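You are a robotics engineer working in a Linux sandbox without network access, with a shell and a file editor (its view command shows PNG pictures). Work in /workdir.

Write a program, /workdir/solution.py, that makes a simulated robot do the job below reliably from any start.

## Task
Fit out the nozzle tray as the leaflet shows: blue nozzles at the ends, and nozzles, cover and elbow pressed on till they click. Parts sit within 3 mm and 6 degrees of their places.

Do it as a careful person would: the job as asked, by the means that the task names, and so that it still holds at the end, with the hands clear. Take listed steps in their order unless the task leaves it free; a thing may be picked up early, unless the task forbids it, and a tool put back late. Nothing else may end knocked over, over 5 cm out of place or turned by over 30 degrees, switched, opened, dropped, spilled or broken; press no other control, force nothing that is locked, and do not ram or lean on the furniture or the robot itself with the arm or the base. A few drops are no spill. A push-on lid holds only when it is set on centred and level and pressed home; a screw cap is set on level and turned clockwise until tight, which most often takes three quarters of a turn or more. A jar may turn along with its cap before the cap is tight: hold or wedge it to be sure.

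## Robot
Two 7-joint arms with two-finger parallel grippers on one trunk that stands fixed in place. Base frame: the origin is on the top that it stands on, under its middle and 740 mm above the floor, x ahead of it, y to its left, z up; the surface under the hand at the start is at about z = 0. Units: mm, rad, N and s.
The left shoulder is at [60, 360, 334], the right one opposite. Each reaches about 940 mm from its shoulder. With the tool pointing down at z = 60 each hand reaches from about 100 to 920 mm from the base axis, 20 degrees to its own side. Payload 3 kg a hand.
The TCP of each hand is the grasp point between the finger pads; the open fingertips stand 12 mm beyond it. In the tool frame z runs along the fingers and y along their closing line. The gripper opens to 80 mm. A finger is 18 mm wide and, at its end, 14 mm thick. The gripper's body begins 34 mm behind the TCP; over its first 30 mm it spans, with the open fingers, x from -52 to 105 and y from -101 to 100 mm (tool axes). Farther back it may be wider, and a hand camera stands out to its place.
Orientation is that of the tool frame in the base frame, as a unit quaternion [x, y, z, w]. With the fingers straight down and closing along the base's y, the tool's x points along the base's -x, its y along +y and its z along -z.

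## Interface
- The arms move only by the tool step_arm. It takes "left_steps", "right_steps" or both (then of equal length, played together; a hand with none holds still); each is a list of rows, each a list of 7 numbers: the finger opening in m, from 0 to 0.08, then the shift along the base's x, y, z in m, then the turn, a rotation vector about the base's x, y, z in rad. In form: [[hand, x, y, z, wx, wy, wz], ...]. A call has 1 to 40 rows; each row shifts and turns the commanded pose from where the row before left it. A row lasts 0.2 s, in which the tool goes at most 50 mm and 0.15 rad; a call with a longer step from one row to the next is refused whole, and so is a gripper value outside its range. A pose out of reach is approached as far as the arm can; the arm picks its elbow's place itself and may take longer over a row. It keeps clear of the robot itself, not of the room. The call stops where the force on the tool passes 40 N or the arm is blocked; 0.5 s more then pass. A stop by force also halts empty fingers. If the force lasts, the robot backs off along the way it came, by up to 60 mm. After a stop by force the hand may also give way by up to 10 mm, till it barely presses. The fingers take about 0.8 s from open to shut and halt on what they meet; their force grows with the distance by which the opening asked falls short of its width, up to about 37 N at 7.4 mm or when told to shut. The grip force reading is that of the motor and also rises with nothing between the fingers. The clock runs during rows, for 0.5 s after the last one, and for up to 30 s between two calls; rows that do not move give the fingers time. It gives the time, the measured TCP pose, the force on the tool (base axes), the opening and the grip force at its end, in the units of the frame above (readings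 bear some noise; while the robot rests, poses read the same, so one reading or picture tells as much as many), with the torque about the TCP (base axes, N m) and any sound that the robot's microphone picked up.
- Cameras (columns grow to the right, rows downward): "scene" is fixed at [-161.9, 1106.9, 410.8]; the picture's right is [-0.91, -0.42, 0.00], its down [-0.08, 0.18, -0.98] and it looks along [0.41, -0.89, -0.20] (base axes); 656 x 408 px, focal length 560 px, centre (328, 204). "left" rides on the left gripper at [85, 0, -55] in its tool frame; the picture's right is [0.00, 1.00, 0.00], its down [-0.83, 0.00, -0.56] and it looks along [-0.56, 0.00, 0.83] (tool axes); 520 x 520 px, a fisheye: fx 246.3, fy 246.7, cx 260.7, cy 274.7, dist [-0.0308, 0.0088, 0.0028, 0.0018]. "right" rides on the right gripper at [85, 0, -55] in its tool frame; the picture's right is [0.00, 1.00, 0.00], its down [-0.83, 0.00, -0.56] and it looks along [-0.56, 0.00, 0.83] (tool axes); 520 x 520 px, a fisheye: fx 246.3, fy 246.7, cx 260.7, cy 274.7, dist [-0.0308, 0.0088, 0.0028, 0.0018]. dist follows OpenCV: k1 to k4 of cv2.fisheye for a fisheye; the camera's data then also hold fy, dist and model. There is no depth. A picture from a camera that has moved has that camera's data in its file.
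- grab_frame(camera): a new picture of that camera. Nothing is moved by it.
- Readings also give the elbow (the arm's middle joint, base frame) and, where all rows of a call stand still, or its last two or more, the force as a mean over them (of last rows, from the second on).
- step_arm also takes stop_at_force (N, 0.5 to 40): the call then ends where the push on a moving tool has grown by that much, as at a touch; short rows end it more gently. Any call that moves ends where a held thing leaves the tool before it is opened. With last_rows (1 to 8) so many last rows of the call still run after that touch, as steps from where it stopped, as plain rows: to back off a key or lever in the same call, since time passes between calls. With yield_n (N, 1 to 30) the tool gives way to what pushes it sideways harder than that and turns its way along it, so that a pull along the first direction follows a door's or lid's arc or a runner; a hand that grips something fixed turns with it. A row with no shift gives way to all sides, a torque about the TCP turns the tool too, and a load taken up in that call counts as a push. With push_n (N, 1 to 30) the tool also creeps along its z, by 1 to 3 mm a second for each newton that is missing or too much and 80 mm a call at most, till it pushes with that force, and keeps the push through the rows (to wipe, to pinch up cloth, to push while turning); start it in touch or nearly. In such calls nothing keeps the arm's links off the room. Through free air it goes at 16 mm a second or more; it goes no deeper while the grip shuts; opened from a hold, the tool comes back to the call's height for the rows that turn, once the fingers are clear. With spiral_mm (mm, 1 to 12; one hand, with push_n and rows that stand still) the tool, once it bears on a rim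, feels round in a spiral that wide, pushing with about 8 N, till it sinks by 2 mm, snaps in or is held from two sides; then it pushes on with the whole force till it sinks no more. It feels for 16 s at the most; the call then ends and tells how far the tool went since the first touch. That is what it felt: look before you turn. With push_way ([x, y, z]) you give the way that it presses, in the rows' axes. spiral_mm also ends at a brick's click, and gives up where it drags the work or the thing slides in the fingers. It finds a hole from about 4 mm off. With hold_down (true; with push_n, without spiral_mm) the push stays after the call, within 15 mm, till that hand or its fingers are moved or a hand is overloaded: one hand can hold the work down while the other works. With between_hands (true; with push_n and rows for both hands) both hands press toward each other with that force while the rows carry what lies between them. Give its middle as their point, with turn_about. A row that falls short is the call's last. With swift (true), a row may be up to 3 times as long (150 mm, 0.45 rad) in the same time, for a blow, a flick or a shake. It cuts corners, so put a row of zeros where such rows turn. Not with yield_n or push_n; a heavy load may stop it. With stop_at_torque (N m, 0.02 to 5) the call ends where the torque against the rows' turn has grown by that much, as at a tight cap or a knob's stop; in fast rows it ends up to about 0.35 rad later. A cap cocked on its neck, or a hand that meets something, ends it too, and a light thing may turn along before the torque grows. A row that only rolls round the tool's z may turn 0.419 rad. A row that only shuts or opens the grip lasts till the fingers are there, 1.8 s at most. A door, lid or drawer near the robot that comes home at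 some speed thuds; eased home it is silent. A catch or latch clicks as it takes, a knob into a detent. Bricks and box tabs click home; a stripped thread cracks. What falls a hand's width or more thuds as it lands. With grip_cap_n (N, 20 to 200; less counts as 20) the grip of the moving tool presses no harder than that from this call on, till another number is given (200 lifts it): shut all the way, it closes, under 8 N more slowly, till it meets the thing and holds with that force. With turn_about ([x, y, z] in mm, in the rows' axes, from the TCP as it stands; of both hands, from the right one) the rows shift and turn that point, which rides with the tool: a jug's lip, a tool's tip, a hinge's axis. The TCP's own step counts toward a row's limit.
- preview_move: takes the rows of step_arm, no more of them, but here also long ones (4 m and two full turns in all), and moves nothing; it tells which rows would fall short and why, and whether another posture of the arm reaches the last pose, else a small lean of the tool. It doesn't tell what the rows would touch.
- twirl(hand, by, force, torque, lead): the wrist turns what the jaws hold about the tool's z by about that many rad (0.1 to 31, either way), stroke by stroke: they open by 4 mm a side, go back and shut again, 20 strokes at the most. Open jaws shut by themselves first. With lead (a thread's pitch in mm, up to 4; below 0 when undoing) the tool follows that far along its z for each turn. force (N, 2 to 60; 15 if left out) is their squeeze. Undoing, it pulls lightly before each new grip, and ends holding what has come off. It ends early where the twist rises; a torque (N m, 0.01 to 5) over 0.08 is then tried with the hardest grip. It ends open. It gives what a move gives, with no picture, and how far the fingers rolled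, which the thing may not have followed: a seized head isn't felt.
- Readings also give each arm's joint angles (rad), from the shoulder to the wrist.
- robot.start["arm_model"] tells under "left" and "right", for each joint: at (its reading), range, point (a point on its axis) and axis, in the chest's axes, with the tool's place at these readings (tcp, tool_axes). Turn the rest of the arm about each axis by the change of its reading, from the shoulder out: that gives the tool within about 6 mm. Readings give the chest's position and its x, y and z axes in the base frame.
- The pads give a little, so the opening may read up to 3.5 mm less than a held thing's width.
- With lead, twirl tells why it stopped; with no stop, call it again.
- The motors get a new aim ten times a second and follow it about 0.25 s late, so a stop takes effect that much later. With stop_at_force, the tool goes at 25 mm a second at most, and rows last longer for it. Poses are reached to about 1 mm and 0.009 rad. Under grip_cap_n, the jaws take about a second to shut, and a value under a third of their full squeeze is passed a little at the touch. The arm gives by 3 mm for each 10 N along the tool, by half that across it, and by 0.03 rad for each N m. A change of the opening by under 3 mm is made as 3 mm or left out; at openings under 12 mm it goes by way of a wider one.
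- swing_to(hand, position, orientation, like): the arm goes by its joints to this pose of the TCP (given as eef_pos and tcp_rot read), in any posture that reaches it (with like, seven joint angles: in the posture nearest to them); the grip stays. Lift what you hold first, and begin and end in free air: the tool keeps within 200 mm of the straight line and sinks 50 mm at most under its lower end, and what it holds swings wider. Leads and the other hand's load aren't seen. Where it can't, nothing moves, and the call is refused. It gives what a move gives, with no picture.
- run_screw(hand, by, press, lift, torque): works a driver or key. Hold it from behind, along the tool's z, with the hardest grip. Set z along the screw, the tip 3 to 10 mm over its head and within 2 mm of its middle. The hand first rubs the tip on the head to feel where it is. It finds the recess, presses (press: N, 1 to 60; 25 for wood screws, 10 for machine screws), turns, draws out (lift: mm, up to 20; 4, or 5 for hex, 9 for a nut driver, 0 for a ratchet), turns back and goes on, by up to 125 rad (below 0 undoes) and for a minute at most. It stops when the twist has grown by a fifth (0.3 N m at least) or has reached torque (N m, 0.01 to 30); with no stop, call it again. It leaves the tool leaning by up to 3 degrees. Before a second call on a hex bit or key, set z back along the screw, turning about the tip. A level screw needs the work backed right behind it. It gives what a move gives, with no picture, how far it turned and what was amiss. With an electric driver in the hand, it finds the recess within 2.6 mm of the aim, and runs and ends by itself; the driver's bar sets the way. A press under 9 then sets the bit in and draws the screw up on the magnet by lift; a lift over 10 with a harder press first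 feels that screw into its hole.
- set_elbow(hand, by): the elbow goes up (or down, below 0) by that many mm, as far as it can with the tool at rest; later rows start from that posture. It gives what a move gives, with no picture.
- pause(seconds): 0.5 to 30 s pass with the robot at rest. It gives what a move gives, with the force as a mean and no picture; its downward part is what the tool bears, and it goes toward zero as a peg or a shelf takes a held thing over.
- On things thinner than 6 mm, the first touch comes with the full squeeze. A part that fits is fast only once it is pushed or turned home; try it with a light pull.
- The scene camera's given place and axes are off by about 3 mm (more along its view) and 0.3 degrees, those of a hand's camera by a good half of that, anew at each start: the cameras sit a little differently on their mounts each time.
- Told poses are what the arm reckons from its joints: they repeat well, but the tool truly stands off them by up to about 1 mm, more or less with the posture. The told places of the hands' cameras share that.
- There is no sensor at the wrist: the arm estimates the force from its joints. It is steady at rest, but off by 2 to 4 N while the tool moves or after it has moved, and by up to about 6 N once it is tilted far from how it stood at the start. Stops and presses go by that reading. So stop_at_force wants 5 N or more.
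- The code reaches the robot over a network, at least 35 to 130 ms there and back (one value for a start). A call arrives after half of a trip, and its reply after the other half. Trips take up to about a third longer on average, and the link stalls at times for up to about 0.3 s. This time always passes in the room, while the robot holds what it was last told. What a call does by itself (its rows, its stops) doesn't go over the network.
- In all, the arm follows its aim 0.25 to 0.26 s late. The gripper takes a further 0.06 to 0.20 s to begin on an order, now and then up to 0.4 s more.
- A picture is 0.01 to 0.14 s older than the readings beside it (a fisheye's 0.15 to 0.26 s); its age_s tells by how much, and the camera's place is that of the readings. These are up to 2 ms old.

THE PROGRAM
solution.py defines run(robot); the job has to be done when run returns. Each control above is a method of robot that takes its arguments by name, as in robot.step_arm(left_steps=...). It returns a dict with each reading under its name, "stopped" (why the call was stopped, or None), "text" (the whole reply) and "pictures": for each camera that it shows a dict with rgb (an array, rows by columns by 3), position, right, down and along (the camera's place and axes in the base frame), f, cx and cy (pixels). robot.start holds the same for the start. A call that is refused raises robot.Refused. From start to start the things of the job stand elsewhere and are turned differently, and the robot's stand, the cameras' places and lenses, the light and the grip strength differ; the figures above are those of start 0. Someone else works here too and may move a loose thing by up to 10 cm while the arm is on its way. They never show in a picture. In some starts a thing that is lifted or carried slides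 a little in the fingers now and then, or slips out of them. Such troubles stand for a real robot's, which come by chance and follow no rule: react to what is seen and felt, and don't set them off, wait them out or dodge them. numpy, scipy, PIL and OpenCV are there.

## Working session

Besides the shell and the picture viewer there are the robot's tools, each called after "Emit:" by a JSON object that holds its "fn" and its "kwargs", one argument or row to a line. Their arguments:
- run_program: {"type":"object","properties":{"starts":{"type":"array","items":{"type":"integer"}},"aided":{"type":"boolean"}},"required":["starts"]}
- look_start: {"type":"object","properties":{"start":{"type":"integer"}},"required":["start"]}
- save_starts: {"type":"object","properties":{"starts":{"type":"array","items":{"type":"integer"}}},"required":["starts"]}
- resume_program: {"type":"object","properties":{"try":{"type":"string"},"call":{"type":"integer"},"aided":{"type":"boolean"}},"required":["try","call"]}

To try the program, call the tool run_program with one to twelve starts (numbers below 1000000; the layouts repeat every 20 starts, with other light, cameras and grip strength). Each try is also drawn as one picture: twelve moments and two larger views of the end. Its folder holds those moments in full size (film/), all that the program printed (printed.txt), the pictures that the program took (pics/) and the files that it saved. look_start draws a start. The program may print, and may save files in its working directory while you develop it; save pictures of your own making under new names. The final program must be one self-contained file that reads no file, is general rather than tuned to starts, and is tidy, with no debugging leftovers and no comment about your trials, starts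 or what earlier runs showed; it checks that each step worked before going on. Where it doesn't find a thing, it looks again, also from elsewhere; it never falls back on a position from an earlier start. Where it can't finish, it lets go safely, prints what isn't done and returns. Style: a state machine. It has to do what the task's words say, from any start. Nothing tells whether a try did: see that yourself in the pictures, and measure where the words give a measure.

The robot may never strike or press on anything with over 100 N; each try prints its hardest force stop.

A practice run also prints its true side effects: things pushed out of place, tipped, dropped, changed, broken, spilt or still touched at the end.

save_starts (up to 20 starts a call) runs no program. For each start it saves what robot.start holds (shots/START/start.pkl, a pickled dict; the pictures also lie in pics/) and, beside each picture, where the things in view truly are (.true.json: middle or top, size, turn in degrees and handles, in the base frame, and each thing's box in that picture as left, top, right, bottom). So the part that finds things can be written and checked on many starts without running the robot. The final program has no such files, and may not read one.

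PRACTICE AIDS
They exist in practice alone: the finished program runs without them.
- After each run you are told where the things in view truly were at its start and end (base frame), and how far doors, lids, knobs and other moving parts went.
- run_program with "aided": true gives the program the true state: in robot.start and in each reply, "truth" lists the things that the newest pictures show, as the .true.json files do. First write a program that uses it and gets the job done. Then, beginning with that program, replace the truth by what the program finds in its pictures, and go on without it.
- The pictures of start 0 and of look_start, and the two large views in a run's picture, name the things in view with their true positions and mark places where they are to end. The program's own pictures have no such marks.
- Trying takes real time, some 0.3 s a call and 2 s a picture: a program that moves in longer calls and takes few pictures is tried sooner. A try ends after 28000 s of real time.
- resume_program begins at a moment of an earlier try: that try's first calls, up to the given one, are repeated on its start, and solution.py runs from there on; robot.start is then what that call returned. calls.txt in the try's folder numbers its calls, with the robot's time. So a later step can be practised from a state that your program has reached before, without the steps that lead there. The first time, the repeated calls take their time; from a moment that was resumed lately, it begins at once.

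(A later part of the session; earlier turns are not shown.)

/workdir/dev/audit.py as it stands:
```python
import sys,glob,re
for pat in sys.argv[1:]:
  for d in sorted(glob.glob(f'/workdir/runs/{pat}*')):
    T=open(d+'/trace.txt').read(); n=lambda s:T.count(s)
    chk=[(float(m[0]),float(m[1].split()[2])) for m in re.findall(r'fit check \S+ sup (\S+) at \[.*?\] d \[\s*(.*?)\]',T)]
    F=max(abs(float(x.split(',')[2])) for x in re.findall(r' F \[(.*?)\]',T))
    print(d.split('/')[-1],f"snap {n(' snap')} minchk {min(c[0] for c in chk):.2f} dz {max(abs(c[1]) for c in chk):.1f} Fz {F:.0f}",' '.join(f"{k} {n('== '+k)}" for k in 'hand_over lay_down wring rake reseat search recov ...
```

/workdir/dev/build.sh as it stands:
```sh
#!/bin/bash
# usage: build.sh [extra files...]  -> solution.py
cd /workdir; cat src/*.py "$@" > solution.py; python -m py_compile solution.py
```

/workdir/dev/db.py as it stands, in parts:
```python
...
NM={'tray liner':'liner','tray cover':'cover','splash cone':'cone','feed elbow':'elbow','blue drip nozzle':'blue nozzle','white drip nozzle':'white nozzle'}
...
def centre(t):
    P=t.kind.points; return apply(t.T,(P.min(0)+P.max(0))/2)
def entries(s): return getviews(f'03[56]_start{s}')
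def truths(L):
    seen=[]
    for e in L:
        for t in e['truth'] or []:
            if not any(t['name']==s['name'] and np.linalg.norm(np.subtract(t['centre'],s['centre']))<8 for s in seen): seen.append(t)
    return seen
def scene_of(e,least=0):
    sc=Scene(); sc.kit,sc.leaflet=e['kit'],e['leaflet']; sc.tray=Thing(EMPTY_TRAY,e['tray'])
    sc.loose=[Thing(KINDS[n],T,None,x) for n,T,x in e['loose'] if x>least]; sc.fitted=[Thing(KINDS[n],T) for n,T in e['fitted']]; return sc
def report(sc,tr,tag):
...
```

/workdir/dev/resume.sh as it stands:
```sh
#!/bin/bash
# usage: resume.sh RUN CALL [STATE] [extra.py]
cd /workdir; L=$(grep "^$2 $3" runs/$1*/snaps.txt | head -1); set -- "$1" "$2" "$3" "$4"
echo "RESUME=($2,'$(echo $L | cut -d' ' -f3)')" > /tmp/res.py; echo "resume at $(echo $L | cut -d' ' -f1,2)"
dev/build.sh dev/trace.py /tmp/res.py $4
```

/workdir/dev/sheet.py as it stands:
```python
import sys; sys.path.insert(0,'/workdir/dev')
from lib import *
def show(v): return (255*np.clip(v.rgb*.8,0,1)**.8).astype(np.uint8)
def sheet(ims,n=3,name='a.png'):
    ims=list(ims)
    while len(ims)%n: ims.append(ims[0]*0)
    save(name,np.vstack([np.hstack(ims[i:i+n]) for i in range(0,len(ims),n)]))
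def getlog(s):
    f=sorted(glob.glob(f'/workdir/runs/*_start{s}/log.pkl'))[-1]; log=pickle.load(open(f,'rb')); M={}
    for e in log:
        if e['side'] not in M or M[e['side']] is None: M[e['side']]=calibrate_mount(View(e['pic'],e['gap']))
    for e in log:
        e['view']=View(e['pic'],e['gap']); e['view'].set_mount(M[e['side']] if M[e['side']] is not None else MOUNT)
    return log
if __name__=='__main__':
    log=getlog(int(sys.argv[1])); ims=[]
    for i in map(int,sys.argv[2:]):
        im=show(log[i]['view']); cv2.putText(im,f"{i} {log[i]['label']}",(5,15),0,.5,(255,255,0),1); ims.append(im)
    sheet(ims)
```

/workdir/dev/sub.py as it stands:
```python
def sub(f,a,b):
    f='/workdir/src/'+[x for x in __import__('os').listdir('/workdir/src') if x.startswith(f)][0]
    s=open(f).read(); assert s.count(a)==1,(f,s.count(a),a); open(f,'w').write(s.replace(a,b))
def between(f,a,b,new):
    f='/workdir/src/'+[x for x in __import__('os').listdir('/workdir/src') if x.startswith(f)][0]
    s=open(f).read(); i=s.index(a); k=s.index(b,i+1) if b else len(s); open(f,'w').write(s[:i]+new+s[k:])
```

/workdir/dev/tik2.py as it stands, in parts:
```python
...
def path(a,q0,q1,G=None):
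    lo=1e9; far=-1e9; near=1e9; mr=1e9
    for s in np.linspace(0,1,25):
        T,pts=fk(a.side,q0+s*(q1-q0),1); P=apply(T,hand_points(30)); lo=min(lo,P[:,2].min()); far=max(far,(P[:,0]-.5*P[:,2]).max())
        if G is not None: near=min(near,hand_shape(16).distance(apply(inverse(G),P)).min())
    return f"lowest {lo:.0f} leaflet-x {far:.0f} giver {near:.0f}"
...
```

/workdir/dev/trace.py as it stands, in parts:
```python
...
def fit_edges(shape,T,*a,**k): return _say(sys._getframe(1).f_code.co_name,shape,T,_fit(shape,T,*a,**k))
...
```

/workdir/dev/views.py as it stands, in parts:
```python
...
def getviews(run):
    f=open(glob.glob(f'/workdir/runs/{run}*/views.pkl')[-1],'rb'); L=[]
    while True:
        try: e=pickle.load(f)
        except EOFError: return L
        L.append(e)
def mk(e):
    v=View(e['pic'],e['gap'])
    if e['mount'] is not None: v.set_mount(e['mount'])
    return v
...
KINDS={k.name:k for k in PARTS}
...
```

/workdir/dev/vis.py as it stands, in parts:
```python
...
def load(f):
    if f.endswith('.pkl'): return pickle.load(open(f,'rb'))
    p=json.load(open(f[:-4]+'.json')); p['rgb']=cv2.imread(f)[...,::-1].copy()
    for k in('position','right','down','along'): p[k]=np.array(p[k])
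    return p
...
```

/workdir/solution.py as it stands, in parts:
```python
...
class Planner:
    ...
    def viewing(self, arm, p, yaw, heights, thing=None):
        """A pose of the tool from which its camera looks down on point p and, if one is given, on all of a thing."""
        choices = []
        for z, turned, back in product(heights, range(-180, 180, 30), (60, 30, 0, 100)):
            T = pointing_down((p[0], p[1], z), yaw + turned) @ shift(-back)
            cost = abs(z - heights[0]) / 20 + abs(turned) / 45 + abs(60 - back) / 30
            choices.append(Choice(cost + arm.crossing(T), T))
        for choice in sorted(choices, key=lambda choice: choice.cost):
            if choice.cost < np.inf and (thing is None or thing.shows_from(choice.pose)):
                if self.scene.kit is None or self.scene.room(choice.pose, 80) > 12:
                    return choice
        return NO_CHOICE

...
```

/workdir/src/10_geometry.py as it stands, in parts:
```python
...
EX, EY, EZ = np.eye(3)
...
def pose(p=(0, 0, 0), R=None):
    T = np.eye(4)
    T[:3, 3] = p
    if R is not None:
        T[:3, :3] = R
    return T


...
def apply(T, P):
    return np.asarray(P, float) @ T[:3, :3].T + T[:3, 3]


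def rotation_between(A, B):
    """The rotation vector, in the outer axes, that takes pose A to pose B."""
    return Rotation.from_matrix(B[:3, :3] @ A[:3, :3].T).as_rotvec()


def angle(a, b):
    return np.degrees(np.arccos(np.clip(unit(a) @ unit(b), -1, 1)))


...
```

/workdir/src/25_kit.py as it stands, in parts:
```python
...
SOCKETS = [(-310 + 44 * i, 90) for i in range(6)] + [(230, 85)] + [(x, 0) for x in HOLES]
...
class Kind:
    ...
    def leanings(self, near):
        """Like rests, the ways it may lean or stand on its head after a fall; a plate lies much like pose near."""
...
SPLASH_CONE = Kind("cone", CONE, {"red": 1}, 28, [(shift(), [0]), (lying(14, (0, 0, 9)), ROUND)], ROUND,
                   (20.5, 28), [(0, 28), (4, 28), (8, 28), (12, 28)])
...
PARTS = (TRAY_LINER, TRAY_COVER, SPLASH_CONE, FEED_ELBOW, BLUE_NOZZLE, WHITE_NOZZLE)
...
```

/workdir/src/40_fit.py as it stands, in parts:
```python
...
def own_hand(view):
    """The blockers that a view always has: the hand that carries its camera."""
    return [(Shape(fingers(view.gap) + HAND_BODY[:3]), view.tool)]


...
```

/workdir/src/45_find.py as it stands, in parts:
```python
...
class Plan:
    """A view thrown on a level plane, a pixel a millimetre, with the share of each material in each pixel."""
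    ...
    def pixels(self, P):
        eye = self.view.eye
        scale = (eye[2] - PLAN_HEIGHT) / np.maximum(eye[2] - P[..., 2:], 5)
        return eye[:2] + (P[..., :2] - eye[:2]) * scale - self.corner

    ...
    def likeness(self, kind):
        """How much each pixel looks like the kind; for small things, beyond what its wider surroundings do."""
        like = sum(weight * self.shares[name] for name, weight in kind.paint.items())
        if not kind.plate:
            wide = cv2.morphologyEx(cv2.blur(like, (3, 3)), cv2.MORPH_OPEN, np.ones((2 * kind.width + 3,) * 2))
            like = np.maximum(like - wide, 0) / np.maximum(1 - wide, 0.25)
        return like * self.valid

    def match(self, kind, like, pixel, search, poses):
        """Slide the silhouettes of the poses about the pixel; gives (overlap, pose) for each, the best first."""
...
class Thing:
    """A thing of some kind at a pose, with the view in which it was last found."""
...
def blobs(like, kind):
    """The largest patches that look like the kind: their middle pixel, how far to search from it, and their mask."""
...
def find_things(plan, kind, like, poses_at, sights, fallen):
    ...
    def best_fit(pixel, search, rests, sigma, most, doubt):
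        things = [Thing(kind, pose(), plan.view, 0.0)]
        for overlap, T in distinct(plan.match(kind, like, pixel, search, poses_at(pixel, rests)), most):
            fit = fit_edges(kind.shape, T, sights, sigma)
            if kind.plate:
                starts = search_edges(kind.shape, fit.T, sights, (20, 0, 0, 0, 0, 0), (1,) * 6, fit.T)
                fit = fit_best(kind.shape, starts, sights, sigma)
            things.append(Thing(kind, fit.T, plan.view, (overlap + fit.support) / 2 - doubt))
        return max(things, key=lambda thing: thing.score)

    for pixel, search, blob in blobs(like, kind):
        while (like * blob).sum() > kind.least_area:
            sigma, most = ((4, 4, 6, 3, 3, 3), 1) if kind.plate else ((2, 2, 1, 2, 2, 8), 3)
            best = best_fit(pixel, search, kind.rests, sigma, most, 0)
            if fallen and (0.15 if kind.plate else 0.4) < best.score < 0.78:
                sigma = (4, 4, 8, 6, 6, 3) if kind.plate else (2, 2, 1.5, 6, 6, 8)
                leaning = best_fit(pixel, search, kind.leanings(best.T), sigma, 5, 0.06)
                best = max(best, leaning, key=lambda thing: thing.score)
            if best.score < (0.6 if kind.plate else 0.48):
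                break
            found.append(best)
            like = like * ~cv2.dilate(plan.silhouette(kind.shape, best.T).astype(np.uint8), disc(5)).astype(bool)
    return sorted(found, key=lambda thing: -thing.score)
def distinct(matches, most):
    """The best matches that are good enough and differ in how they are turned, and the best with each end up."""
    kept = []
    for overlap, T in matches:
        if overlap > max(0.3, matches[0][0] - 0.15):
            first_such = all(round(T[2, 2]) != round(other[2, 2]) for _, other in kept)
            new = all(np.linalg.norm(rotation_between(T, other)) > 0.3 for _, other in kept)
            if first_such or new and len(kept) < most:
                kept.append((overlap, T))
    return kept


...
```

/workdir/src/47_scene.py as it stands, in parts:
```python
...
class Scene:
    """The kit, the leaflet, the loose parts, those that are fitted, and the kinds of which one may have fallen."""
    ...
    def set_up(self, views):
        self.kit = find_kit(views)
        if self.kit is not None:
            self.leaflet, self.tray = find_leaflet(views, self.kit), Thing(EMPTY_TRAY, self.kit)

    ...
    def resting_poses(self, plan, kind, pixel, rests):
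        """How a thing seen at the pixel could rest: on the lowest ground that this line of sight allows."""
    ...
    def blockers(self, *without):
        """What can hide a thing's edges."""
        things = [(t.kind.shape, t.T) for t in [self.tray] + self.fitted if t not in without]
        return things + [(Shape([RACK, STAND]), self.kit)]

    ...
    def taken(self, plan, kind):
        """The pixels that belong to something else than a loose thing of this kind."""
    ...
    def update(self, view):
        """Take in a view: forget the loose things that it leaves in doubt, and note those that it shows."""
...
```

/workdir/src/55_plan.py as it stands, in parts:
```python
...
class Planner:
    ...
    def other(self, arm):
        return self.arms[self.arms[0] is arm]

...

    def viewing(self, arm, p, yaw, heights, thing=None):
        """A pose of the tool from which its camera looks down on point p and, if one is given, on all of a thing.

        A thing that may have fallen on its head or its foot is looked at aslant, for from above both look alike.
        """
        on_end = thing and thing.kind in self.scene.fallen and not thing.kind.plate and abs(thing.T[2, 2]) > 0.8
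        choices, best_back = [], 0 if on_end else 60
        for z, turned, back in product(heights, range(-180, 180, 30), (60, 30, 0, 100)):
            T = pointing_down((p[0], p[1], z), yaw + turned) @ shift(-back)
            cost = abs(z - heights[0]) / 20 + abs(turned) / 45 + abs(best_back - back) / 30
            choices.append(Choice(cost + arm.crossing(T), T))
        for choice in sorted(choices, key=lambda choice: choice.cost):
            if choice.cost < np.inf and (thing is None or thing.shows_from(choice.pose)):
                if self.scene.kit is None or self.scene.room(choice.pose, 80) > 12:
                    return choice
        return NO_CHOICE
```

```bash
cd /workdir/dev; head -50 tfall.py; echo ------; head -40 tfind.py; echo -----; cat inject_small.py; ls ../runs | sed 's/_start.*//' | uniq -c | tail -40; nproc; free -g; df -h /workdir | tail -1
```

```text
from db import *
from multiprocessing import Pool
def one(r):
    L=getviews(r); out=[]; last=None; n=0
    for i,e in enumerate(L):
        if e['label'] not in('look_over','inspect') or not e['part'] or not KINDS[e['part'][0]].plate or i<8: continue
        k=KINDS[e['part'][0]]; tr=[t for t in e['truth'] if NM.get(t['name'])==k.name]
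        if not tr: continue
        t=tr[0]; n=n+1 if t['centre']==last else 0; last=t['centre']
        if n>5: continue
        sc=scene_of(e); sc.loose=[x for x in sc.loose if x.kind is not k]; sc.fallen={k}; v=mk(e); t0=time.time()
        sc.update(Plan(v),[k]); f=[x for x in sc.loose if x.kind is k]
        if n==0: out.append(f"\n{r} {k.name} {t['centre']} {t['yaw']} {t['tilt']}:")
        out.append(f"{i}{e['label'][0]} "+' '.join((f"ok{x.score:.2f}" if np.abs(centre(x)-t['centre']).max()<4 else f"BAD{(centre(x)-t['centre']).round()}{x.score:.2f}") for x in f)+';')
    return ' '.join(out)
if __name__=='__main__':
    print(*Pool(4).map(one,sys.argv[1:]))
------
from sheet import *
import time
NM={'tray liner':'liner','tray cover':'cover','splash cone':'cone','feed elbow':'elbow','blue drip nozzle':'blue nozzle','white drip nozzle':'white nozzle'}
def centre(t):
    P=t.kind.points; return apply(t.T,(P.min(0)+P.max(0))/2)
def truths(log):
    seen=[]
    for e in log[:6]:
        for t in e['truth']:
            if not any(t['name']==s['name'] and np.linalg.norm(np.subtract(t['centre'],s['centre']))<8 for s in seen): seen.append(t)
    return seen
def draw(v,things,im=None):
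    im=show(v) if im is None else im
    for t in things:
        P,_=visible_outline(t.kind.shape,t.T,v)
        for u in v.project(apply(t.T,P)): cv2.circle(im,tuple(int(round(a)) for a in u),0,(0,255,0),-1)
    return im
def report(sc,tr,tag,only=None):
    out=[]; used=set()
    for t in tr:
        if t['name'] in NM:
            c=[x for x in sc.loose if x.kind.name==NM[t['name']] and np.linalg.norm(centre(x)-t['centre'])<15]
            used|=set(map(id,c))
            if not c: out.append('MISS '+t['name']+str(t['centre'])); continue
            x=c[0]; e=centre(x)-t['centre']; tilt=angle(x.T[:3,2],EZ)
            bad=np.abs(e).max()>3 or abs(tilt-t['tilt'])>15
            out.append(f"{'BAD ' if bad else ''}{x.kind.name[:2]} {x.score:.2f}"+(f" {e.round(1)} tilt {tilt:.0f}" if bad else ''))
    for x in sc.loose:
        if id(x) not in used: out.append(f'FALSE {x.kind.name} {centre(x).round()} {x.score:.2f}')
    print(tag,'; '.join(out))
if __name__=='__main__':
  for s in map(int,sys.argv[1:]):
    log=getlog(s); tr=truths(log); t0=time.time()
    plans=[Plan(e['view']) for e in log[2:6]]; t1=time.time(); sc=Scene(); sc.set_up([p.view for p in plans]); t2=time.time()
    for p in plans: sc.update(p)
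    lf=[t for t in tr if 'leaflet' in t['name']][0]
    print(s,'kit',sc.kit[:2,3].round(1),round(heading(sc.kit[:3,0]),1),'leaflet',(sc.leaflet[:2,3]-lf['centre'][:2]).round(),round(heading(sc.leaflet[:3,0])-lf['yaw'],1),'time',round(t1-t0,1),round(t2-t1,1),round(time.time()-t2,1))
    report(sc,tr,'  survey')
    ims=[draw(e['view'],sc.loose)[:400] for e in log[2:6]]
    t0=time.time()
-----

# dev only: small parts dropped at random
_RNG=[None]; _fol2=Arm.follow; _DROPPED={}
def follow2(self,path,opening=None,**o):
    j=_JOB[0]
    if _RNG[0] is None: _RNG[0]=np.random.default_rng(int(abs(self.robot.start['left_eef_pos'][0]*10+self.robot.start['right_eef_pos'][1]*1000))+SEED)
    if j and j.holder is self and len(path)>3 and not o and opening is None and sys._getframe(2).f_code.co_name=='go' and sys._getframe(3).f_code.co_name in('travel','present') and sys._getframe(3).f_code.co_name!='x':
        k=j.part.kind
        if not k.plate and _RNG[0].random()<0.3 and _DROPPED.get(len(j.steps),0)<2:
            _DROPPED[len(j.steps)]=_DROPPED.get(len(j.steps),0)+1
            n=int(_RNG[0].integers(max(1,len(path)//3),len(path)-1)); _fol2(self,path[:n]+[path[n-1]]); tp('   INJECT drop',k.name,self.aim[:3,3].round())
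            _fol2(self,[self.aim],self.gap+12); r=_fol2(self,[raised(self.aim,1)],0); r['halted']='injected drop'; return r
    return _fol2(self,path,opening,**o)
Arm.follow=follow2
SEED=0
      2 029
      1 030
      2 031
      4 032
      4 033
      1 034
     10 035
     10 036
      1 037
      1 038
      1 039
      4 040
      1 041
      1 042
      1 043
      8 044
      1 045
      1 046
      4 047
      1 048
      4 049
      4 050
      4 051
      4 052
      4 053
      4 054
      1 055
      1 056
      4 057
      6 058
      6 059
      1 060
      1 061
      6 062
      1 063
     12 064
      1 065
     12 066
     12 067
     12 068
2
               total        used        free      shared  buff/cache   available
Mem:               3           0           3           0           0           3
Swap:              0           0           0
/dev/vda        252G   14G   68G  17% /
```

```bash
cd /workdir/dev; cat > /tmp/c7.py <<'E'
from db import *
from multiprocessing import Pool
import os
G=Scene.update.__globals__
def wide(matches,most):
    kept=[]
    for overlap,T in matches:
        if overlap>max(0.3,matches[0][0]-0.28):
            first=all(abs(T[2,2]-o[2,2])>0.05 for _,o in kept)
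            new=all(np.linalg.norm(rotation_between(T,o))>0.3 for _,o in kept)
            if first or new and len(kept)<most: kept.append((overlap,T))
    return kept
def one(r):
    out=[]
    try: L=getviews(os.path.basename(r))
    except Exception as ex: return out
    seen=set()
    for i,e in enumerate(L):
        if e['label'] not in('inspect','approach') or not e['truth'] or not e['part'] or e['kit'] is None or e.get('tray') is None: continue
        k=KINDS[e['part'][0]]
        if k.plate: continue
        tr=[t for t in e['truth'] if NM.get(t['name'])==k.name]
        p=apply(e['part'][1],k.points.mean(0))
        if not tr: continue
        t=min(tr,key=lambda t:np.linalg.norm(p-t['centre']))
        if np.linalg.norm(p-t['centre'])>25: continue
        odd=not (t['tilt']<3 or abs(t['tilt']-90)<4)
        onend=t['tilt']<3 and k is not SPLASH_CONE and min(np.linalg.norm(apply(e['kit'],(x,y,0))[:2]-t['centre'][:2]) for x,y in SOCKETS)>12
        key=(k.name,tuple(np.round(t['centre'])),e['label'])
        if key in seen: continue
        seen.add(key)
        if not odd and not onend and (e['label']!='inspect' or hash((r,i))%4): continue
        sc=scene_of(e); v=mk(e); plan=Plan(v); like=plan.likeness(k)*~sc.taken(plan,k)
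        sights=[(v,sc.blockers()+own_hand(v))]
        for pixel,search,blob in blobs(like,k):
            if np.linalg.norm(pixel-plan.pixels(np.array(t['centre'],float)))>12: continue
            c=[]
            for lean,rests,sigma,most in ((0,k.rests,(2,2,1,2,2,8),3),(1,k.leanings(pose()),(2,2,1.5,6,6,8),5)):
                m=plan.match(k,like,pixel,search,sc.resting_poses(plan,k,pixel,rests))
                old=distinct(m,most)
                for o,T in wide(m,most):
                    f=fit_edges(k.shape,T,sights,sigma); th=Thing(k,f.T)
                    c.append(dict(lean=lean,o=o,best=m[0][0],old=any(T is U for _,U in old),s=f.support,tilt=angle(f.T[:3,2],EZ),err=centre(th)-t['centre'],T=f.T))
            out.append(dict(run=os.path.basename(r),i=i,label=e['label'],kind=k.name,truth=t,odd=odd,onend=onend,c=c))
    return out
if __name__=='__main__':
    runs=[r for r in sorted(glob.glob('/workdir/runs/0[456]*')) if os.path.exists(r+'/views.pkl') and int(os.path.basename(r)[:3])<66]
    R=sum(Pool(2,maxtasksperchild=4).map(one,runs,1),[])
    pickle.dump(R,open('/tmp/cands.pkl','wb')); print(len(R),sum(r['odd'] for r in R),sum(r['onend'] for r in R))
E
time PYTHONPATH=.:$PYTHONPATH OMP_NUM_THREADS=1 timeout 570 python /tmp/c7.py
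```

```text
104 7 16
real	1m42.274s
user	3m14.782s
sys	0m3.975s
```

```bash
cd /workdir/dev; cat > /tmp/c8.py <<'E'
import pickle,numpy as np
np.set_printoptions(suppress=True,precision=1)
R=pickle.load(open('/tmp/cands.pkl','rb'))
def good(c,t): return np.abs(c['err']).max()<3.5 and abs(c['tilt']-t['tilt'])<14
def pick(r,w,wide,fallen=True):
    C=[c for c in r['c'] if c['old'] or wide and c['o']>c['best']-wide]
    m=lambda c:(c['o']+w*c['s'])/(1+w)-0.06*c['lean']
    rest=[c for c in C if not c['lean']]
    b=max(rest,key=m,default=None)
    sc=(b['o']+b['s'])/2 if b else 0
    if fallen and 0.4<sc<0.78: b=max([b]+[c for c in C if c['lean']],key=m)
    return b
for w in (1,1.5,2,3):
  for wide in (0,0.15,0.22,0.28):
    res=[]
    for sel in (lambda r:r['odd'],lambda r:r['onend'],lambda r:not r['odd'] and not r['onend']):
        S=[r for r in R if sel(r)]
        res.append(f"{sum(bool(pick(r,w,wide)) and good(pick(r,w,wide),r['truth']) for r in S)}/{len(S)}")
    S=[r for r in R if not r['odd'] and not r['onend']]
    print(w,wide,res,sum(bool(pick(r,w,wide,False)) and good(pick(r,w,wide,False),r['truth']) for r in S))
for r in R:
    b=pick(r,2,.28)
    if r['odd'] or r['onend'] or not b or not good(b,r['truth']):
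        print(r['run'],r['i'],r['label'],r['kind'],r['truth']['centre'],r['truth']['tilt'],'->',b and (round(b['o'],2),round(b['s'],2),round(b['tilt']),b['err']),b and good(b,r['truth']))
E
python /tmp/c8.py
```

```text
1 0 ['5/7', '8/16', '81/81'] 80
1 0.15 ['5/7', '11/16', '81/81'] 80
1 0.22 ['5/7', '12/16', '81/81'] 80
1 0.28 ['5/7', '12/16', '81/81'] 80
1.5 0 ['5/7', '8/16', '81/81'] 80
1.5 0.15 ['5/7', '11/16', '81/81'] 80
1.5 0.22 ['5/7', '13/16', '81/81'] 80
1.5 0.28 ['5/7', '13/16', '81/81'] 80
2 0 ['5/7', '8/16', '81/81'] 80
2 0.15 ['5/7', '11/16', '81/81'] 80
2 0.22 ['5/7', '13/16', '81/81'] 80
2 0.28 ['5/7', '13/16', '81/81'] 80
3 0 ['5/7', '8/16', '81/81'] 80
3 0.15 ['5/7', '11/16', '81/81'] 80
3 0.22 ['5/7', '13/16', '81/81'] 80
3 0.28 ['5/7', '13/16', '81/81'] 80
040_start28 34 inspect white nozzle [447.0, 18.0, 27.0] 180 -> (0.8, 0.86, 178, array([ 0.5, -1.5,  0.2])) True
047_start58 35 inspect white nozzle [310.0, 122.0, 27.0] 180 -> (0.8, 0.83, 178, array([0.9, 1.2, 0.4])) True
047_start58 36 approach white nozzle [310.0, 122.0, 27.0] 180 -> (0.74, 0.89, 179, array([ 0.1, -0.6,  0. ])) True
049_start26 34 inspect white nozzle [362.0, 44.0, 27.0] 0 -> (0.65, 0.86, 1, array([-0.7,  0.1,  0.6])) True
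049_start26 35 approach white nozzle [362.0, 44.0, 27.0] 0 -> (0.72, 0.92, 1, array([ 0.5,  0.5, -0.2])) True
049_start31 45 inspect white nozzle [408.0, -51.0, 27.0] 0 -> (0.48, 0.27, 90, array([-6.6, -5. , -7.1])) False
049_start31 46 approach white nozzle [408.0, -51.0, 27.0] 0 -> (0.68, 0.84, 1, array([-0.4, -0.9, -0.3])) True
054_start34 30 inspect white nozzle [304.0, 39.0, 27.0] 0 -> (0.61, 0.92, 1, array([ 1.2,  1.2, -0.9])) True
054_start34 31 approach white nozzle [304.0, 39.0, 27.0] 0 -> (0.7, 0.86, 1, array([1.9, 1.1, 0.6])) True
054_start34 63 inspect white nozzle [268.0, -89.0, 49.0] 0 -> (0.64, 0.87, 1, array([ 1. ,  1.2, -0.4])) True
054_start34 64 approach white nozzle [268.0, -89.0, 49.0] 0 -> (0.64, 0.85, 1, array([ 0.6,  0.7, -0.2])) True
054_start34 67 inspect white nozzle [269.0, -88.0, 49.0] 0 -> (0.72, 0.88, 1, array([ 0.9, -0. , -0.5])) True
054_start35 15 inspect white nozzle [262.0, 14.0, 49.0] 0 -> (0.43, 0.32, 90, array([-6.8,  5. , -7.7])) False
054_start35 17 inspect white nozzle [262.0, 15.0, 49.0] 0 -> (0.56, 0.82, 1, array([-1. , -0.4,  1.6])) True
054_start35 18 approach white nozzle [262.0, 15.0, 49.0] 0 -> (0.41, 0.89, 1, array([-0.1,  1.1, -0.5])) True
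054_start35 22 inspect white nozzle [261.0, 15.0, 49.0] 0 -> (0.58, 0.92, 1, array([ 0.1,  1.4, -0.5])) True
054_start35 23 approach white nozzle [261.0, 15.0, 49.0] 0 -> (0.4, 0.88, 1, array([-0.1,  1.4, -0.4])) True
054_start35 54 inspect white nozzle [239.0, -143.0, 42.0] 63 -> (0.53, 0.81, 73, array([ 0.6, -0.2,  0.3])) True
054_start35 55 approach white nozzle [239.0, -143.0, 42.0] 63 -> (0.46, 0.0, 90, array([-16.5,   4.4, -22. ])) False
054_start35 72 inspect white nozzle [418.0, -7.0, 27.0] 180 -> (0.8, 0.87, 179, array([-0.6,  0.5,  0.1])) True
054_start35 73 approach white nozzle [418.0, -7.0, 27.0] 180 -> (0.81, 0.79, 157, array([-0.8, -0.1,  2.1])) False
054_start39 15 inspect white nozzle [300.0, 70.0, 27.0] 0 -> (0.46, 0.31, 90, array([ 6. ,  5.8, -7.1])) False
054_start39 16 approach white nozzle [300.0, 70.0, 27.0] 0 -> (0.58, 0.78, 1, array([ 0.8,  1.2, -0.3])) True
```

```bash
cd /workdir/dev; cat sub.py; cat > /tmp/c9.py <<'E'
from db import *
from multiprocessing import Pool
import io,contextlib
def one(s):
    L=entries(s); V=[e for e in L if e['label']=='survey'][:4]
    sc=Scene(); vs=[mk(e) for e in V]; sc.set_up(vs)
    if len(sys.argv)>1: sc.fallen={k for k in PARTS if not k.plate}
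    t0=time.process_time()
    for v in vs: sc.update(v)
    b=io.StringIO()
    with contextlib.redirect_stdout(b): report(sc,truths(L),f'{s} {time.process_time()-t0:.0f}s')
    return b.getvalue()
if __name__=='__main__': print(*Pool(2).map(one,range(40,60)),sep='')
E
time PYTHONPATH=.:$PYTHONPATH OMP_NUM_THREADS=1 python /tmp/c9.py | tee /tmp/before.txt
```

```text
def sub(f,a,b):
    f='/workdir/src/'+[x for x in __import__('os').listdir('/workdir/src') if x.startswith(f)][0]
    s=open(f).read(); assert s.count(a)==1,(f,s.count(a),a); open(f,'w').write(s.replace(a,b))
def between(f,a,b,new):
    f='/workdir/src/'+[x for x in __import__('os').listdir('/workdir/src') if x.startswith(f)][0]
    s=open(f).read(); i=s.index(a); k=s.index(b,i+1) if b else len(s); open(f,'w').write(s[:i]+new+s[k:])
40 22s BAD li 0.82 [ 1.  -0.4 -3.9] tilt 2; co 0.89; wh 0.90; wh 0.86; bl 0.86; wh 0.84; wh 0.78; bl 0.76; co 0.81; el 0.78; FALSE white nozzle [532.  53.   8.] 0.51
41 21s BAD li 0.77 [ 2.8 -0.6 -4.5] tilt 4; co 0.70; wh 0.84; wh 0.75; bl 0.72; wh 0.84; wh 0.81; bl 0.81; co 0.87; el 0.84; FALSE white nozzle [525.  41.   8.] 0.54
42 19s BAD li 0.83 [ 3.6 -0.7 -3.8] tilt 2; co 0.87; wh 0.86; wh 0.84; bl 0.78; wh 0.80; wh 0.79; BAD bl 0.80 [0.9 4.  0. ] tilt 91; co 0.84; el 0.76
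43 18s li 0.83; co 0.88; wh 0.89; wh 0.86; bl 0.81; wh 0.77; wh 0.82; bl 0.78; BAD co 0.83 [ 3.  -3.5 -4.7] tilt 1; el 0.84; FALSE white nozzle [528.  52.   8.] 0.52
44 20s BAD li 0.83 [ 2.5  0.8 -3.7] tilt 3; co 0.89; wh 0.90; wh 0.76; bl 0.80; wh 0.72; wh 0.82; bl 0.81; BAD co 0.84 [ 2.9 -3.8 -4.8] tilt 1; el 0.70
45 22s BAD li 0.82 [ 4.  -0.4 -2.4] tilt 3; co 0.93; wh 0.90; wh 0.85; bl 0.79; wh 0.81; wh 0.87; bl 0.77; co 0.87; el 0.77; FALSE white nozzle [540. 146.   8.] 0.54; FALSE white nozzle [535. 103.   8.] 0.51
46 20s li 0.84; co 0.89; wh 0.81; wh 0.80; bl 0.80; wh 0.85; wh 0.90; bl 0.82; BAD co 0.88 [ 2.  -2.4 -4.2] tilt 1; el 0.77
47 21s li 0.81; co 0.88; wh 0.75; wh 0.85; bl 0.77; wh 0.84; wh 0.68; bl 0.78; co 0.85; el 0.81
48 23s BAD li 0.82 [ 3.7 -1.8 -2.8] tilt 2; co 0.87; wh 0.80; wh 0.85; bl 0.83; wh 0.83; wh 0.87; bl 0.80; co 0.84; el 0.79; FALSE white nozzle [ 458. -298.   28.] 0.50; FALSE white nozzle [530.  45.   8.] 0.52
49 21s li 0.80; co 0.89; wh 0.74; wh 0.86; bl 0.86; wh 0.83; wh 0.76; bl 0.82; BAD co 0.88 [ 1.3 -3.  -3.7] tilt 1; el 0.78
50 22s BAD li 0.81 [ 1.9 -0.6 -4. ] tilt 2; co 0.87; wh 0.79; wh 0.85; bl 0.76; wh 0.84; wh 0.77; bl 0.80; co 0.89; el 0.71; FALSE white nozzle [532.  27.   8.] 0.50
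51 22s li 0.81; co 0.89; wh 0.86; wh 0.80; bl 0.79; wh 0.80; wh 0.77; bl 0.80; co 0.86; el 0.79; FALSE white nozzle [526.  -2.   7.] 0.50
52 18s li 0.83; co 0.86; wh 0.88; wh 0.87; bl 0.78; wh 0.77; wh 0.78; bl 0.81; co 0.86; el 0.79
53 23s li 0.80; co 0.88; wh 0.74; wh 0.75; bl 0.83; wh 0.85; wh 0.69; bl 0.79; co 0.82; el 0.70
54 21s li 0.83; co 0.92; wh 0.80; wh 0.89; bl 0.86; wh 0.86; wh 0.86; bl 0.78; BAD co 0.87 [ 2.  -4.3 -3. ] tilt 1; el 0.80; FALSE white nozzle [529. 150.   8.] 0.56
55 20s BAD li 0.83 [ 3.1 -1.7 -3.8] tilt 2; co 0.91; wh 0.75; wh 0.90; bl 0.87; wh 0.82; wh 0.81; bl 0.84; co 0.86; el 0.77
56 24s li 0.82; co 0.91; wh 0.77; wh 0.86; bl 0.73; wh 0.83; wh 0.81; bl 0.81; co 0.83; el 0.76; FALSE white nozzle [569. -38.   8.] 0.56
57 20s li 0.83; co 0.86; wh 0.84; wh 0.84; bl 0.75; wh 0.87; wh 0.82; bl 0.80; co 0.86; el 0.79
58 22s li 0.84; co 0.86; wh 0.78; wh 0.87; bl 0.80; wh 0.73; wh 0.78; bl 0.78; BAD co 0.83 [ 3.  -4.4 -4.2] tilt 1; el 0.79
59 22s li 0.84; co 0.91; wh 0.86; wh 0.84; bl 0.72; wh 0.80; wh 0.77; bl 0.82; co 0.85; el 0.81; FALSE white nozzle [524.  96.   8.] 0.53

real	4m53.775s
user	8m46.343s
sys	0m2.835s
```

```bash
cd /workdir/dev; cat > /tmp/ed.py <<'E'
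from sub import *
sub('45_','''            things.append(Thing(kind, fit.T, plan.view, (overlap + fit.support) / 2 - doubt))''',
'''            score = np.average((overlap, fit.support), weights=(1, 1 if kind.plate else 1.5))
            things.append(Thing(kind, fit.T, plan.view, score - doubt))''')
sub('45_','(0.15 if kind.plate else 0.4) <','(0.15 if kind.plate else 0.3) <')
sub('45_','''differ in how they are turned, and the best with each end up."""''','''differ in how they are turned, and the best at each tilt."""''')
sub('45_','matches[0][0] - 0.15','matches[0][0] - 0.24')
sub('45_','all(round(T[2, 2]) != round(other[2, 2]) for','all(abs(T[2, 2] - other[2, 2]) > 0.05 for')
between('55_','    def viewing(','        for z, turned, back','''    def viewing(self, arm, p, yaw, heights, thing=None):
        """A pose of the tool from which its camera looks down on point p and, if one is given, on all of a thing."""
        choices = []
''')
sub('55_','abs(best_back - back)','abs(60 - back)')
E
PYTHONPATH=.:$PYTHONPATH python /tmp/ed.py; cat base.py | head -20; (PYTHONPATH=.:$PYTHONPATH OMP_NUM_THREADS=1 python /tmp/c9.py > /tmp/after.txt; cat /tmp/after.txt)
```

```text
import numpy as np, cv2, pickle
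from scipy.spatial.transform import Rotation as Rot
DOWN=np.array([[-1.,0,0],[0,1,0],[0,0,-1]])
def rx(a): return Rot.from_euler('x',a,degrees=True).as_matrix()
def ry(a): return Rot.from_euler('y',a,degrees=True).as_matrix()
def rz(a): return Rot.from_euler('z',a,degrees=True).as_matrix()
VERB=0
CAM=np.array([85.,0,-55])
class Arm:
    def __init__(s,robot,side):
        s.r=robot; s.side=side; s.last=robot.start
        s.p=np.array(robot.start[side+'_eef_pos'],float); s.R=Rot.from_quat(robot.start[side+'_tcp_rot']).as_matrix(); s.g=robot.start[side+'_finger_gap']
    def meas(s):
        return np.array(s.last[s.side+'_eef_pos'],float),Rot.from_quat(s.last[s.side+'_tcp_rot']).as_matrix()
    def go(s,p=None,R=None,g=None,v=45,w=0.14,**kw):
        p=s.p if p is None else np.array(p,float); R=s.R if R is None else R
        if g is not None: s.g=g
        d=p-s.p; rv=Rot.from_matrix(R@s.R.T).as_rotvec()
        n=max(1,int(np.ceil(max(np.linalg.norm(d)/v,np.linalg.norm(rv)/w))))
        rows=[[min(s.g,80)/1000,*(d/n/1000),*(rv/n)]]*n
40 25s BAD li 0.82 [ 1.  -0.4 -3.9] tilt 2; co 0.86; wh 0.91; wh 0.86; bl 0.88; wh 0.87; wh 0.76; bl 0.76; co 0.81; el 0.77; FALSE white nozzle [532.  53.   8.] 0.48
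41 23s BAD li 0.77 [ 2.8 -0.6 -4.5] tilt 4; co 0.70; wh 0.84; wh 0.76; bl 0.84; wh 0.82; wh 0.80; bl 0.82; co 0.87; el 0.83; FALSE white nozzle [525.  41.   8.] 0.52
42 21s BAD li 0.83 [ 3.6 -0.7 -3.8] tilt 2; co 0.88; wh 0.86; wh 0.87; bl 0.81; wh 0.80; wh 0.79; BAD bl 0.83 [0.9 4.  0. ] tilt 91; co 0.84; el 0.75
43 20s li 0.83; co 0.89; wh 0.89; wh 0.88; bl 0.84; wh 0.76; wh 0.86; bl 0.81; BAD co 0.83 [ 3.  -3.5 -4.7] tilt 1; el 0.83; FALSE white nozzle [528.  52.   8.] 0.49
44 23s BAD li 0.83 [ 2.5  0.8 -3.7] tilt 3; co 0.90; wh 0.91; wh 0.76; bl 0.82; wh 0.69; wh 0.83; bl 0.82; BAD co 0.84 [ 2.9 -3.8 -4.8] tilt 1; el 0.67
45 23s BAD li 0.82 [ 4.  -0.4 -2.4] tilt 3; co 0.93; wh 0.91; wh 0.88; bl 0.80; wh 0.81; wh 0.88; bl 0.77; co 0.87; el 0.75; FALSE white nozzle [540. 146.   8.] 0.53; FALSE white nozzle [535. 103.   8.] 0.50
46 19s li 0.84; co 0.89; wh 0.80; wh 0.79; bl 0.81; wh 0.85; wh 0.91; bl 0.84; BAD co 0.88 [ 2.  -2.4 -4.2] tilt 1; el 0.75
47 21s li 0.81; co 0.88; wh 0.74; wh 0.85; bl 0.77; wh 0.85; wh 0.81; bl 0.79; co 0.85; el 0.80
48 22s BAD li 0.82 [ 3.7 -1.8 -2.8] tilt 2; co 0.88; wh 0.80; wh 0.87; bl 0.85; wh 0.86; wh 0.88; bl 0.80; co 0.84; el 0.77; FALSE white nozzle [ 458. -298.   28.] 0.51; FALSE white nozzle [530.  45.   8.] 0.51
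49 21s li 0.80; co 0.89; wh 0.73; wh 0.87; bl 0.87; wh 0.85; wh 0.75; bl 0.85; BAD co 0.88 [ 1.3 -3.  -3.7] tilt 1; el 0.76
50 22s BAD li 0.81 [ 1.9 -0.6 -4. ] tilt 2; co 0.88; wh 0.77; wh 0.85; bl 0.76; wh 0.83; wh 0.76; bl 0.82; co 0.89; el 0.69
51 21s li 0.81; co 0.85; wh 0.86; wh 0.84; bl 0.79; wh 0.84; wh 0.78; bl 0.81; co 0.86; el 0.77; FALSE white nozzle [526.  -2.   7.] 0.49
52 18s li 0.83; co 0.87; wh 0.88; wh 0.89; bl 0.79; wh 0.77; wh 0.78; bl 0.83; co 0.86; el 0.77
53 23s li 0.80; co 0.89; wh 0.71; wh 0.73; bl 0.84; wh 0.86; wh 0.77; bl 0.80; co 0.82; el 0.68; FALSE white nozzle [ 215. -183.   20.] 0.48
54 19s li 0.83; co 0.91; wh 0.79; wh 0.89; bl 0.88; wh 0.87; wh 0.86; bl 0.80; BAD co 0.87 [ 2.  -4.3 -3. ] tilt 1; el 0.78; FALSE white nozzle [529. 150.   8.] 0.54
55 20s BAD li 0.83 [ 3.1 -1.7 -3.8] tilt 2; co 0.91; wh 0.74; wh 0.91; bl 0.89; wh 0.85; wh 0.82; bl 0.85; co 0.86; el 0.75
56 23s li 0.82; co 0.91; wh 0.75; wh 0.86; bl 0.74; wh 0.83; wh 0.81; bl 0.83; co 0.83; el 0.75; FALSE white nozzle [569. -38.   8.] 0.56
57 20s li 0.83; co 0.86; wh 0.84; wh 0.86; bl 0.75; wh 0.88; wh 0.82; bl 0.81; co 0.86; el 0.77
58 20s li 0.84; co 0.86; wh 0.76; wh 0.87; bl 0.81; wh 0.71; wh 0.77; bl 0.79; BAD co 0.83 [ 3.  -4.4 -4.2] tilt 1; el 0.78
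59 21s li 0.84; co 0.91; wh 0.86; wh 0.87; bl 0.72; wh 0.80; wh 0.77; bl 0.84; co 0.85; el 0.80; FALSE white nozzle [524.  96.   8.] 0.52
```

```bash
cd /workdir; for k in elbow "white nozzle" "blue nozzle" cone; do echo "$k: $(for f in runs/06[678]*/trace.txt; do awk -v k="$k" '/^== /{s=($0 ~ "^== inspect \\[" k)} s&&/ part /{match($0,/sc=[0-9.]+/); print substr($0,RSTART+3,RLENGTH-3)}' $f; done | sort | head -8 | tr '\n' ' ')"; done; grep -n "^== " runs/068_start5004/trace.txt | sed -n '68,95p'; dev/resume.sh 068_start5004 361 choose
```

```text
elbow: 0.72 0.72 0.72 0.73 0.73 0.74 0.75 0.75 
white nozzle: 0.70 0.72 0.72 0.73 0.73 0.74 0.75 0.75 
blue nozzle: 0.73 0.75 0.76 0.77 0.77 0.77 0.77 0.78 
cone: 0.77 0.79 0.82 0.89 0.89 0.90 0.90 0.90 
361:== wring [white nozzle] t=508.9 call=215
371:== push_home [white nozzle] t=515.7 call=221
376:== release [white nozzle] t=521.2 call=225
379:== press [white nozzle] t=524.5 call=227
387:== check_tray [white nozzle] t=535.0 call=234
393:== check [white nozzle] t=536.0 call=236
397:== choose [white nozzle] t=539.1 call=238
399:== inspect [white nozzle] t=539.1 call=238
406:== approach [white nozzle] t=560.8 call=242
410:== pick [white nozzle] t=565.3 call=244
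415:== route [white nozzle] t=573.1 call=248
416:== lay_down [white nozzle] t=573.1 call=248
421:== choose [white nozzle] t=586.6 call=252
423:== inspect [white nozzle] t=586.6 call=252
428:== approach [white nozzle] t=591.0 call=254
432:== pick [white nozzle] t=595.6 call=256
437:== route [white nozzle] t=603.0 call=260
438:== hand_over [white nozzle] t=603.0 call=260
455:== route [white nozzle] t=633.9 call=276
456:== present [white nozzle] t=633.9 call=276
470:== insert [white nozzle] t=643.9 call=281
473:== wring [white nozzle] t=649.1 call=283
483:== push_home [white nozzle] t=655.7 call=289
488:== release [white nozzle] t=661.2 call=293
491:== press [white nozzle] t=664.4 call=295
499:== check_tray [white nozzle] t=674.8 call=302
505:== check [white nozzle] t=675.8 call=304
509:== choose [blue nozzle] t=679.1 call=306
resume at 361 choose
```

Emit:
{"fn": "resume_program", "kwargs": {
  "try": "068_start5004",
  "call": 361
}}

```text
start 5004: the program ran to its end; ended at 1057 s after 149 calls; force stops 0; side effects: none; picture: runs/069_start5004/film.png
truly, at the start (base frame, mm): tray liner middle [440.0, 80.0, 30.0], turned -90.0 degrees; splash cone middle [344.0, -275.0, 23.0], turned -73.0 degrees; white drip nozzle middle [318.0, 254.0, 20.0], turned 25.0 degrees; white drip nozzle middle [370.0, 121.0, 20.0], turned 78.0 degrees; blue drip nozzle middle [340.0, 156.0, 28.0], turned -90.0 degrees; white drip nozzle middle [385.0, 89.0, 20.0], turned -6.0 degrees; white drip nozzle middle [331.0, -63.0, 20.0], turned 86.0 degrees; blue drip nozzle middle [340.0, 24.0, 28.0], turned -90.0 degrees; tray cover middle [442.0, -246.0, 25.0], turned -94.0 degrees; feed elbow middle [373.0, -333.0, 20.0], turned -71.0 degrees; tray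 leaflet middle [612.0, -103.0, 133.0], turned -90.0 degrees; tray kit board middle [335.0, -110.0, 16.0], turned -90.0 degrees; nozzle tray middle [250.0, -110.0, 35.0], turned -90.0 degrees
truly, at the end (base frame, mm): tray cover middle [250.0, -110.0, 65.0], turned -90.0 degrees; feed elbow middle [250.0, -120.0, 83.0], turned -92.0 degrees
The tray is fitted out.
```

```bash
cd /workdir; grep -v joints runs/069_start5004/trace.txt | head -60 | cut -c1-190; cd dev; PYTHONPATH=.:$PYTHONPATH python audit.py 068; PYTHONPATH=.:$PYTHONPATH python audit.py 069
```

```text
== choose [blue nozzle] t=788.8 call=361
   part [315.8 128.7  28.5] up=False sc=0.86 grip left cost 10.3 w8.0 o20 at [314.1 127.6  50.1] yaw -148 lean 30 room 3.7 cpu 1.9
== inspect [blue nozzle] t=788.8 call=361
   view 0 left inspect tool [265.1  96.6 105.1] aimerr [ 0.1 -0.1  0. ]
   fit inspect drip sup 0.35 at [312.9 126.9  27.2] d [-1.7 -1.  -4.6]
   part [311.6 125.9  26.9] up=True sc=0.82 grip left cost 0.0 w16.0 o28 at [311.6 125.9  43.3] yaw -90 lean 0 room 5.9 cpu 1.7
== approach [blue nozzle] t=793.0 call=363
   view 1 left approach tool [311.  125.1  85.7] aimerr [-0.5 -0.5  0.3]
   fit approach drip sup 0.95 at [311.5 125.8  23.1] d [-0.1 -0.1 -0.1]
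== pick [blue nozzle] t=797.6 call=365
   feel left {'stop_at_force': 8} at [311.6 125.5  43.6] goal [311.3 125.8  43.1] F [2.0, 0.5, 2.2] gap 27.7   
   grip left  at [311.5 125.5  43.7] goal [311.3 125.8  43.1] F [1.0, 0.9, 1.4] gap 15.0   
== route [blue nozzle] t=805.0 call=369
== present [blue nozzle] t=805.0 call=369
   view 2 left measure tool [ 230.2 -264.6  122.2] aimerr [-0.3 -0.1  0.2]
   fit find_in_hand drip sup 0.83 at [ 230.6 -263.9  101.8] d [-0.  -0.   0.1]
   fit find_in_hand drip sup 0.84 at [ 230.5 -264.1  101.7] d [-0.  -0.1 -0.1]
   hold [ 0.3 -0.  20.5] change [-0.  -0.  -0.1] [-0.1 -0.1 -0.2]
   fit find_seat None sup 0.81 at [ 249.4 -109.9   -1.3] d [-0.3 -0.4 -1.3]
   feel left {'stop_at_force': 8} at [ 249.  -234.7   73.3] goal [ 248.6 -234.6   73.1] F [-0.9, 1.3, 3.1] gap 15.0   
   view 3 left measure tool [ 248.9 -234.7   73.4] aimerr [ 0.3 -0.1  0.3]
   fit find_in_hand drip sup 0.81 at [ 249.1 -234.    53. ] d [-0.  0. -0.]
   fit find_in_hand drip sup 0.81 at [ 249.3 -233.8   53.2] d [0.2 0.2 0.2]
   hold [ 0.3 -0.1 20.5] change [ 0. -0.  0.] [-0.   0.  -0.1]
   fit find_seat None sup 0.78 at [ 249.6 -110.1   -0.9] d [-0.1 -0.7 -0.9]
== insert [blue nozzle] t=814.9 call=374
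   feel left {'stop_at_force': 8} at [ 249.1 -234.8   59.2] goal [ 248.8 -234.9   52.4] F [-0.2, 1.9, 1.4] gap 15.0  the force on the tool changed by as much as was as 
== wring [blue nozzle] t=821.8 call=376
   push left  at [ 249.1 -234.9   59.1] goal [ 248.8 -234.9   57.2] F [-0.7, 0.0, 4.9] gap 15.0   
   push left  at [ 249.1 -235.2   58.3] goal [ 248.8 -234.9   55.2] F [0.4, 4.4, 9.5] gap 15.0   
   push left  at [ 249.1 -235.2   57.6] goal [ 248.8 -234.9   53.2] F [0.5, 6.5, 11.2] gap 15.0   
   push left  at [ 248.9 -235.6   56.5] goal [ 248.8 -234.9   51.2] F [-1.1, 3.9, 13.9] gap 15.0   
   push left  at [ 248.8 -235.6   56.6] goal [ 248.8 -234.9   54.2] F [-0.1, 1.1, 7.5] gap 15.0   
   view 4 left square_up tool [ 248.9 -235.4   57. ] aimerr [ 0.1 -0.5  2.8]
   fit find_in_hand drip sup 0.80 at [ 249.1 -234.8   36.7] d [-0.  -0.   0.1]
   fit find_in_hand drip sup 0.78 at [ 249.4 -234.2   37.3] d [0.4 0.6 0.6]
   hold [ 0.3 -0.1 20.3] change [-0.  -0.  -0.1] [ 0. -0. -0.]
== push_home [blue nozzle] t=828.5 call=382
   push left  at [ 248.8 -235.4   56.6] goal [ 248.8 -234.9   52.2] F [-0.6, 2.9, 12.0] gap 15.0   
   push left  at [ 248.9 -235.5   56.6] goal [ 248.8 -234.9   50.2] F [-1.2, 4.9, 16.5] gap 15.0   
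   push left  at [ 248.9 -235.6   55.8] goal [ 248.8 -234.9   48.2] F [-1.7, 5.8, 19.0] gap 15.0   
   push left  at [ 248.9 -235.7   54. ] goal [ 248.8 -234.9   46.2] F [-2.7, 5.5, 18.3] gap 15.0 snap  
   push left  at [ 248.8 -235.6   54. ] goal [ 248.8 -234.9   50.5] F [-0.1, 2.0, 10.0] gap 15.0   
== release [blue nozzle] t=835.6 call=387
   grip left  at [ 248.7 -235.5   53.9] goal [ 248.8 -234.9   50.5] F [0.1, 1.5, 3.4] gap 19.9   
== press [blue nozzle] t=838.9 call=389
   feel left {'stop_at_force': 8} at [ 249.9 -234.3   65. ] goal [ 249.1 -234.2   60. ] F [0.7, 0.4, 2.8] gap 0.0  the force on the tool changed by as much as was as 
   push left  at [ 250.  -234.3   64.9] goal [ 249.1 -234.2   63. ] F [0.4, 2.0, 6.9] gap 0.0   
   push left  at [ 250.  -234.6   64.8] goal [ 249.1 -234.2   61. ] F [1.4, 4.1, 11.2] gap 0.0   
   push left  at [ 250.2 -234.5   64.7] goal [ 249.1 -234.2   59. ] F [1.6, 3.6, 14.5] gap 0.0   
   push left  at [ 250.  -234.2   64.7] goal [ 249.1 -234.2   62.2] F [1.9, 1.1, 8.1] gap 0.0   
== check_tray [blue nozzle] t=849.3 call=396
   view 5 left check_tray tool [ 249.  -233.9  100.1] aimerr [-0.  0.  0.]
   fit lifted_end None sup 0.74 at [ 249.8 -110.4   -0.5] d [ 0.1  0.1 -0.5]
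   fit lifted_end None sup 0.40 at [ 249.3 -110.9    1.6] d [-0.4 -0.3 -1. ]
   fit lifted_end None sup 0.71 at [ 250.2 -110.1    0.3] d [ 0.5 -0.8 -2.3]
== check [blue nozzle] t=850.4 call=398
   view 6 left check tool [ 249.  -233.9  100. ] aimerr [-0.1 -0.  -0. ]
   fit check drip sup 0.84 at [ 249.1 -235.1   33.4] d [-0.   0.1  0.4]
== choose [cone] t=854.5 call=400
068_start5001 snap 8 minchk 0.55 dz 0.9 Fz 21 hand_over 7 lay_down 4 wring 8 
068_start5002 snap 8 minchk 0.71 dz 0.7 Fz 21 hand_over 4 lay_down 2 wring 8 
068_start5003 snap 8 minchk 0.64 dz 0.7 Fz 20 hand_over 3 lay_down 2 wring 7 search 1 recover 1 
068_start5004 snap 5 minchk 0.69 dz 0.5 Fz 21 hand_over 5 lay_down 9 wring 5 search 2 recover 10 thud
068_start5005 snap 8 minchk 0.58 dz 0.8 Fz 25 hand_over 5 lay_down 4 wring 8 
068_start5010 snap 8 minchk 0.68 dz 0.8 Fz 24 hand_over 7 lay_down 3 wring 7 
068_start5011 snap 8 minchk 0.70 dz 0.7 Fz 23 hand_over 5 lay_down 2 wring 7 search 1 recover 1 
068_start5012 snap 8 minchk 0.51 dz 0.8 Fz 32 hand_over 5 lay_down 3 wring 7 search 2 recover 3 
068_start5013 snap 8 minchk 0.73 dz 1.3 Fz 22 hand_over 6 lay_down 3 wring 7 search 3 recover 3 thud
068_start5014 snap 8 minchk 0.69 dz 1.0 Fz 20 hand_over 6 lay_down 4 wring 7 
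068_start5018 snap 8 minchk 0.60 dz 0.8 Fz 19 hand_over 6 lay_down 3 wring 7 
068_start5019 snap 8 minchk 0.59 dz 0.9 Fz 19 hand_over 6 lay_down 1 wring 8 search 1 recover 1 
069_start5004 snap 3 minchk 0.83 dz 0.7 Fz 22 hand_over 1 wring 2 
```

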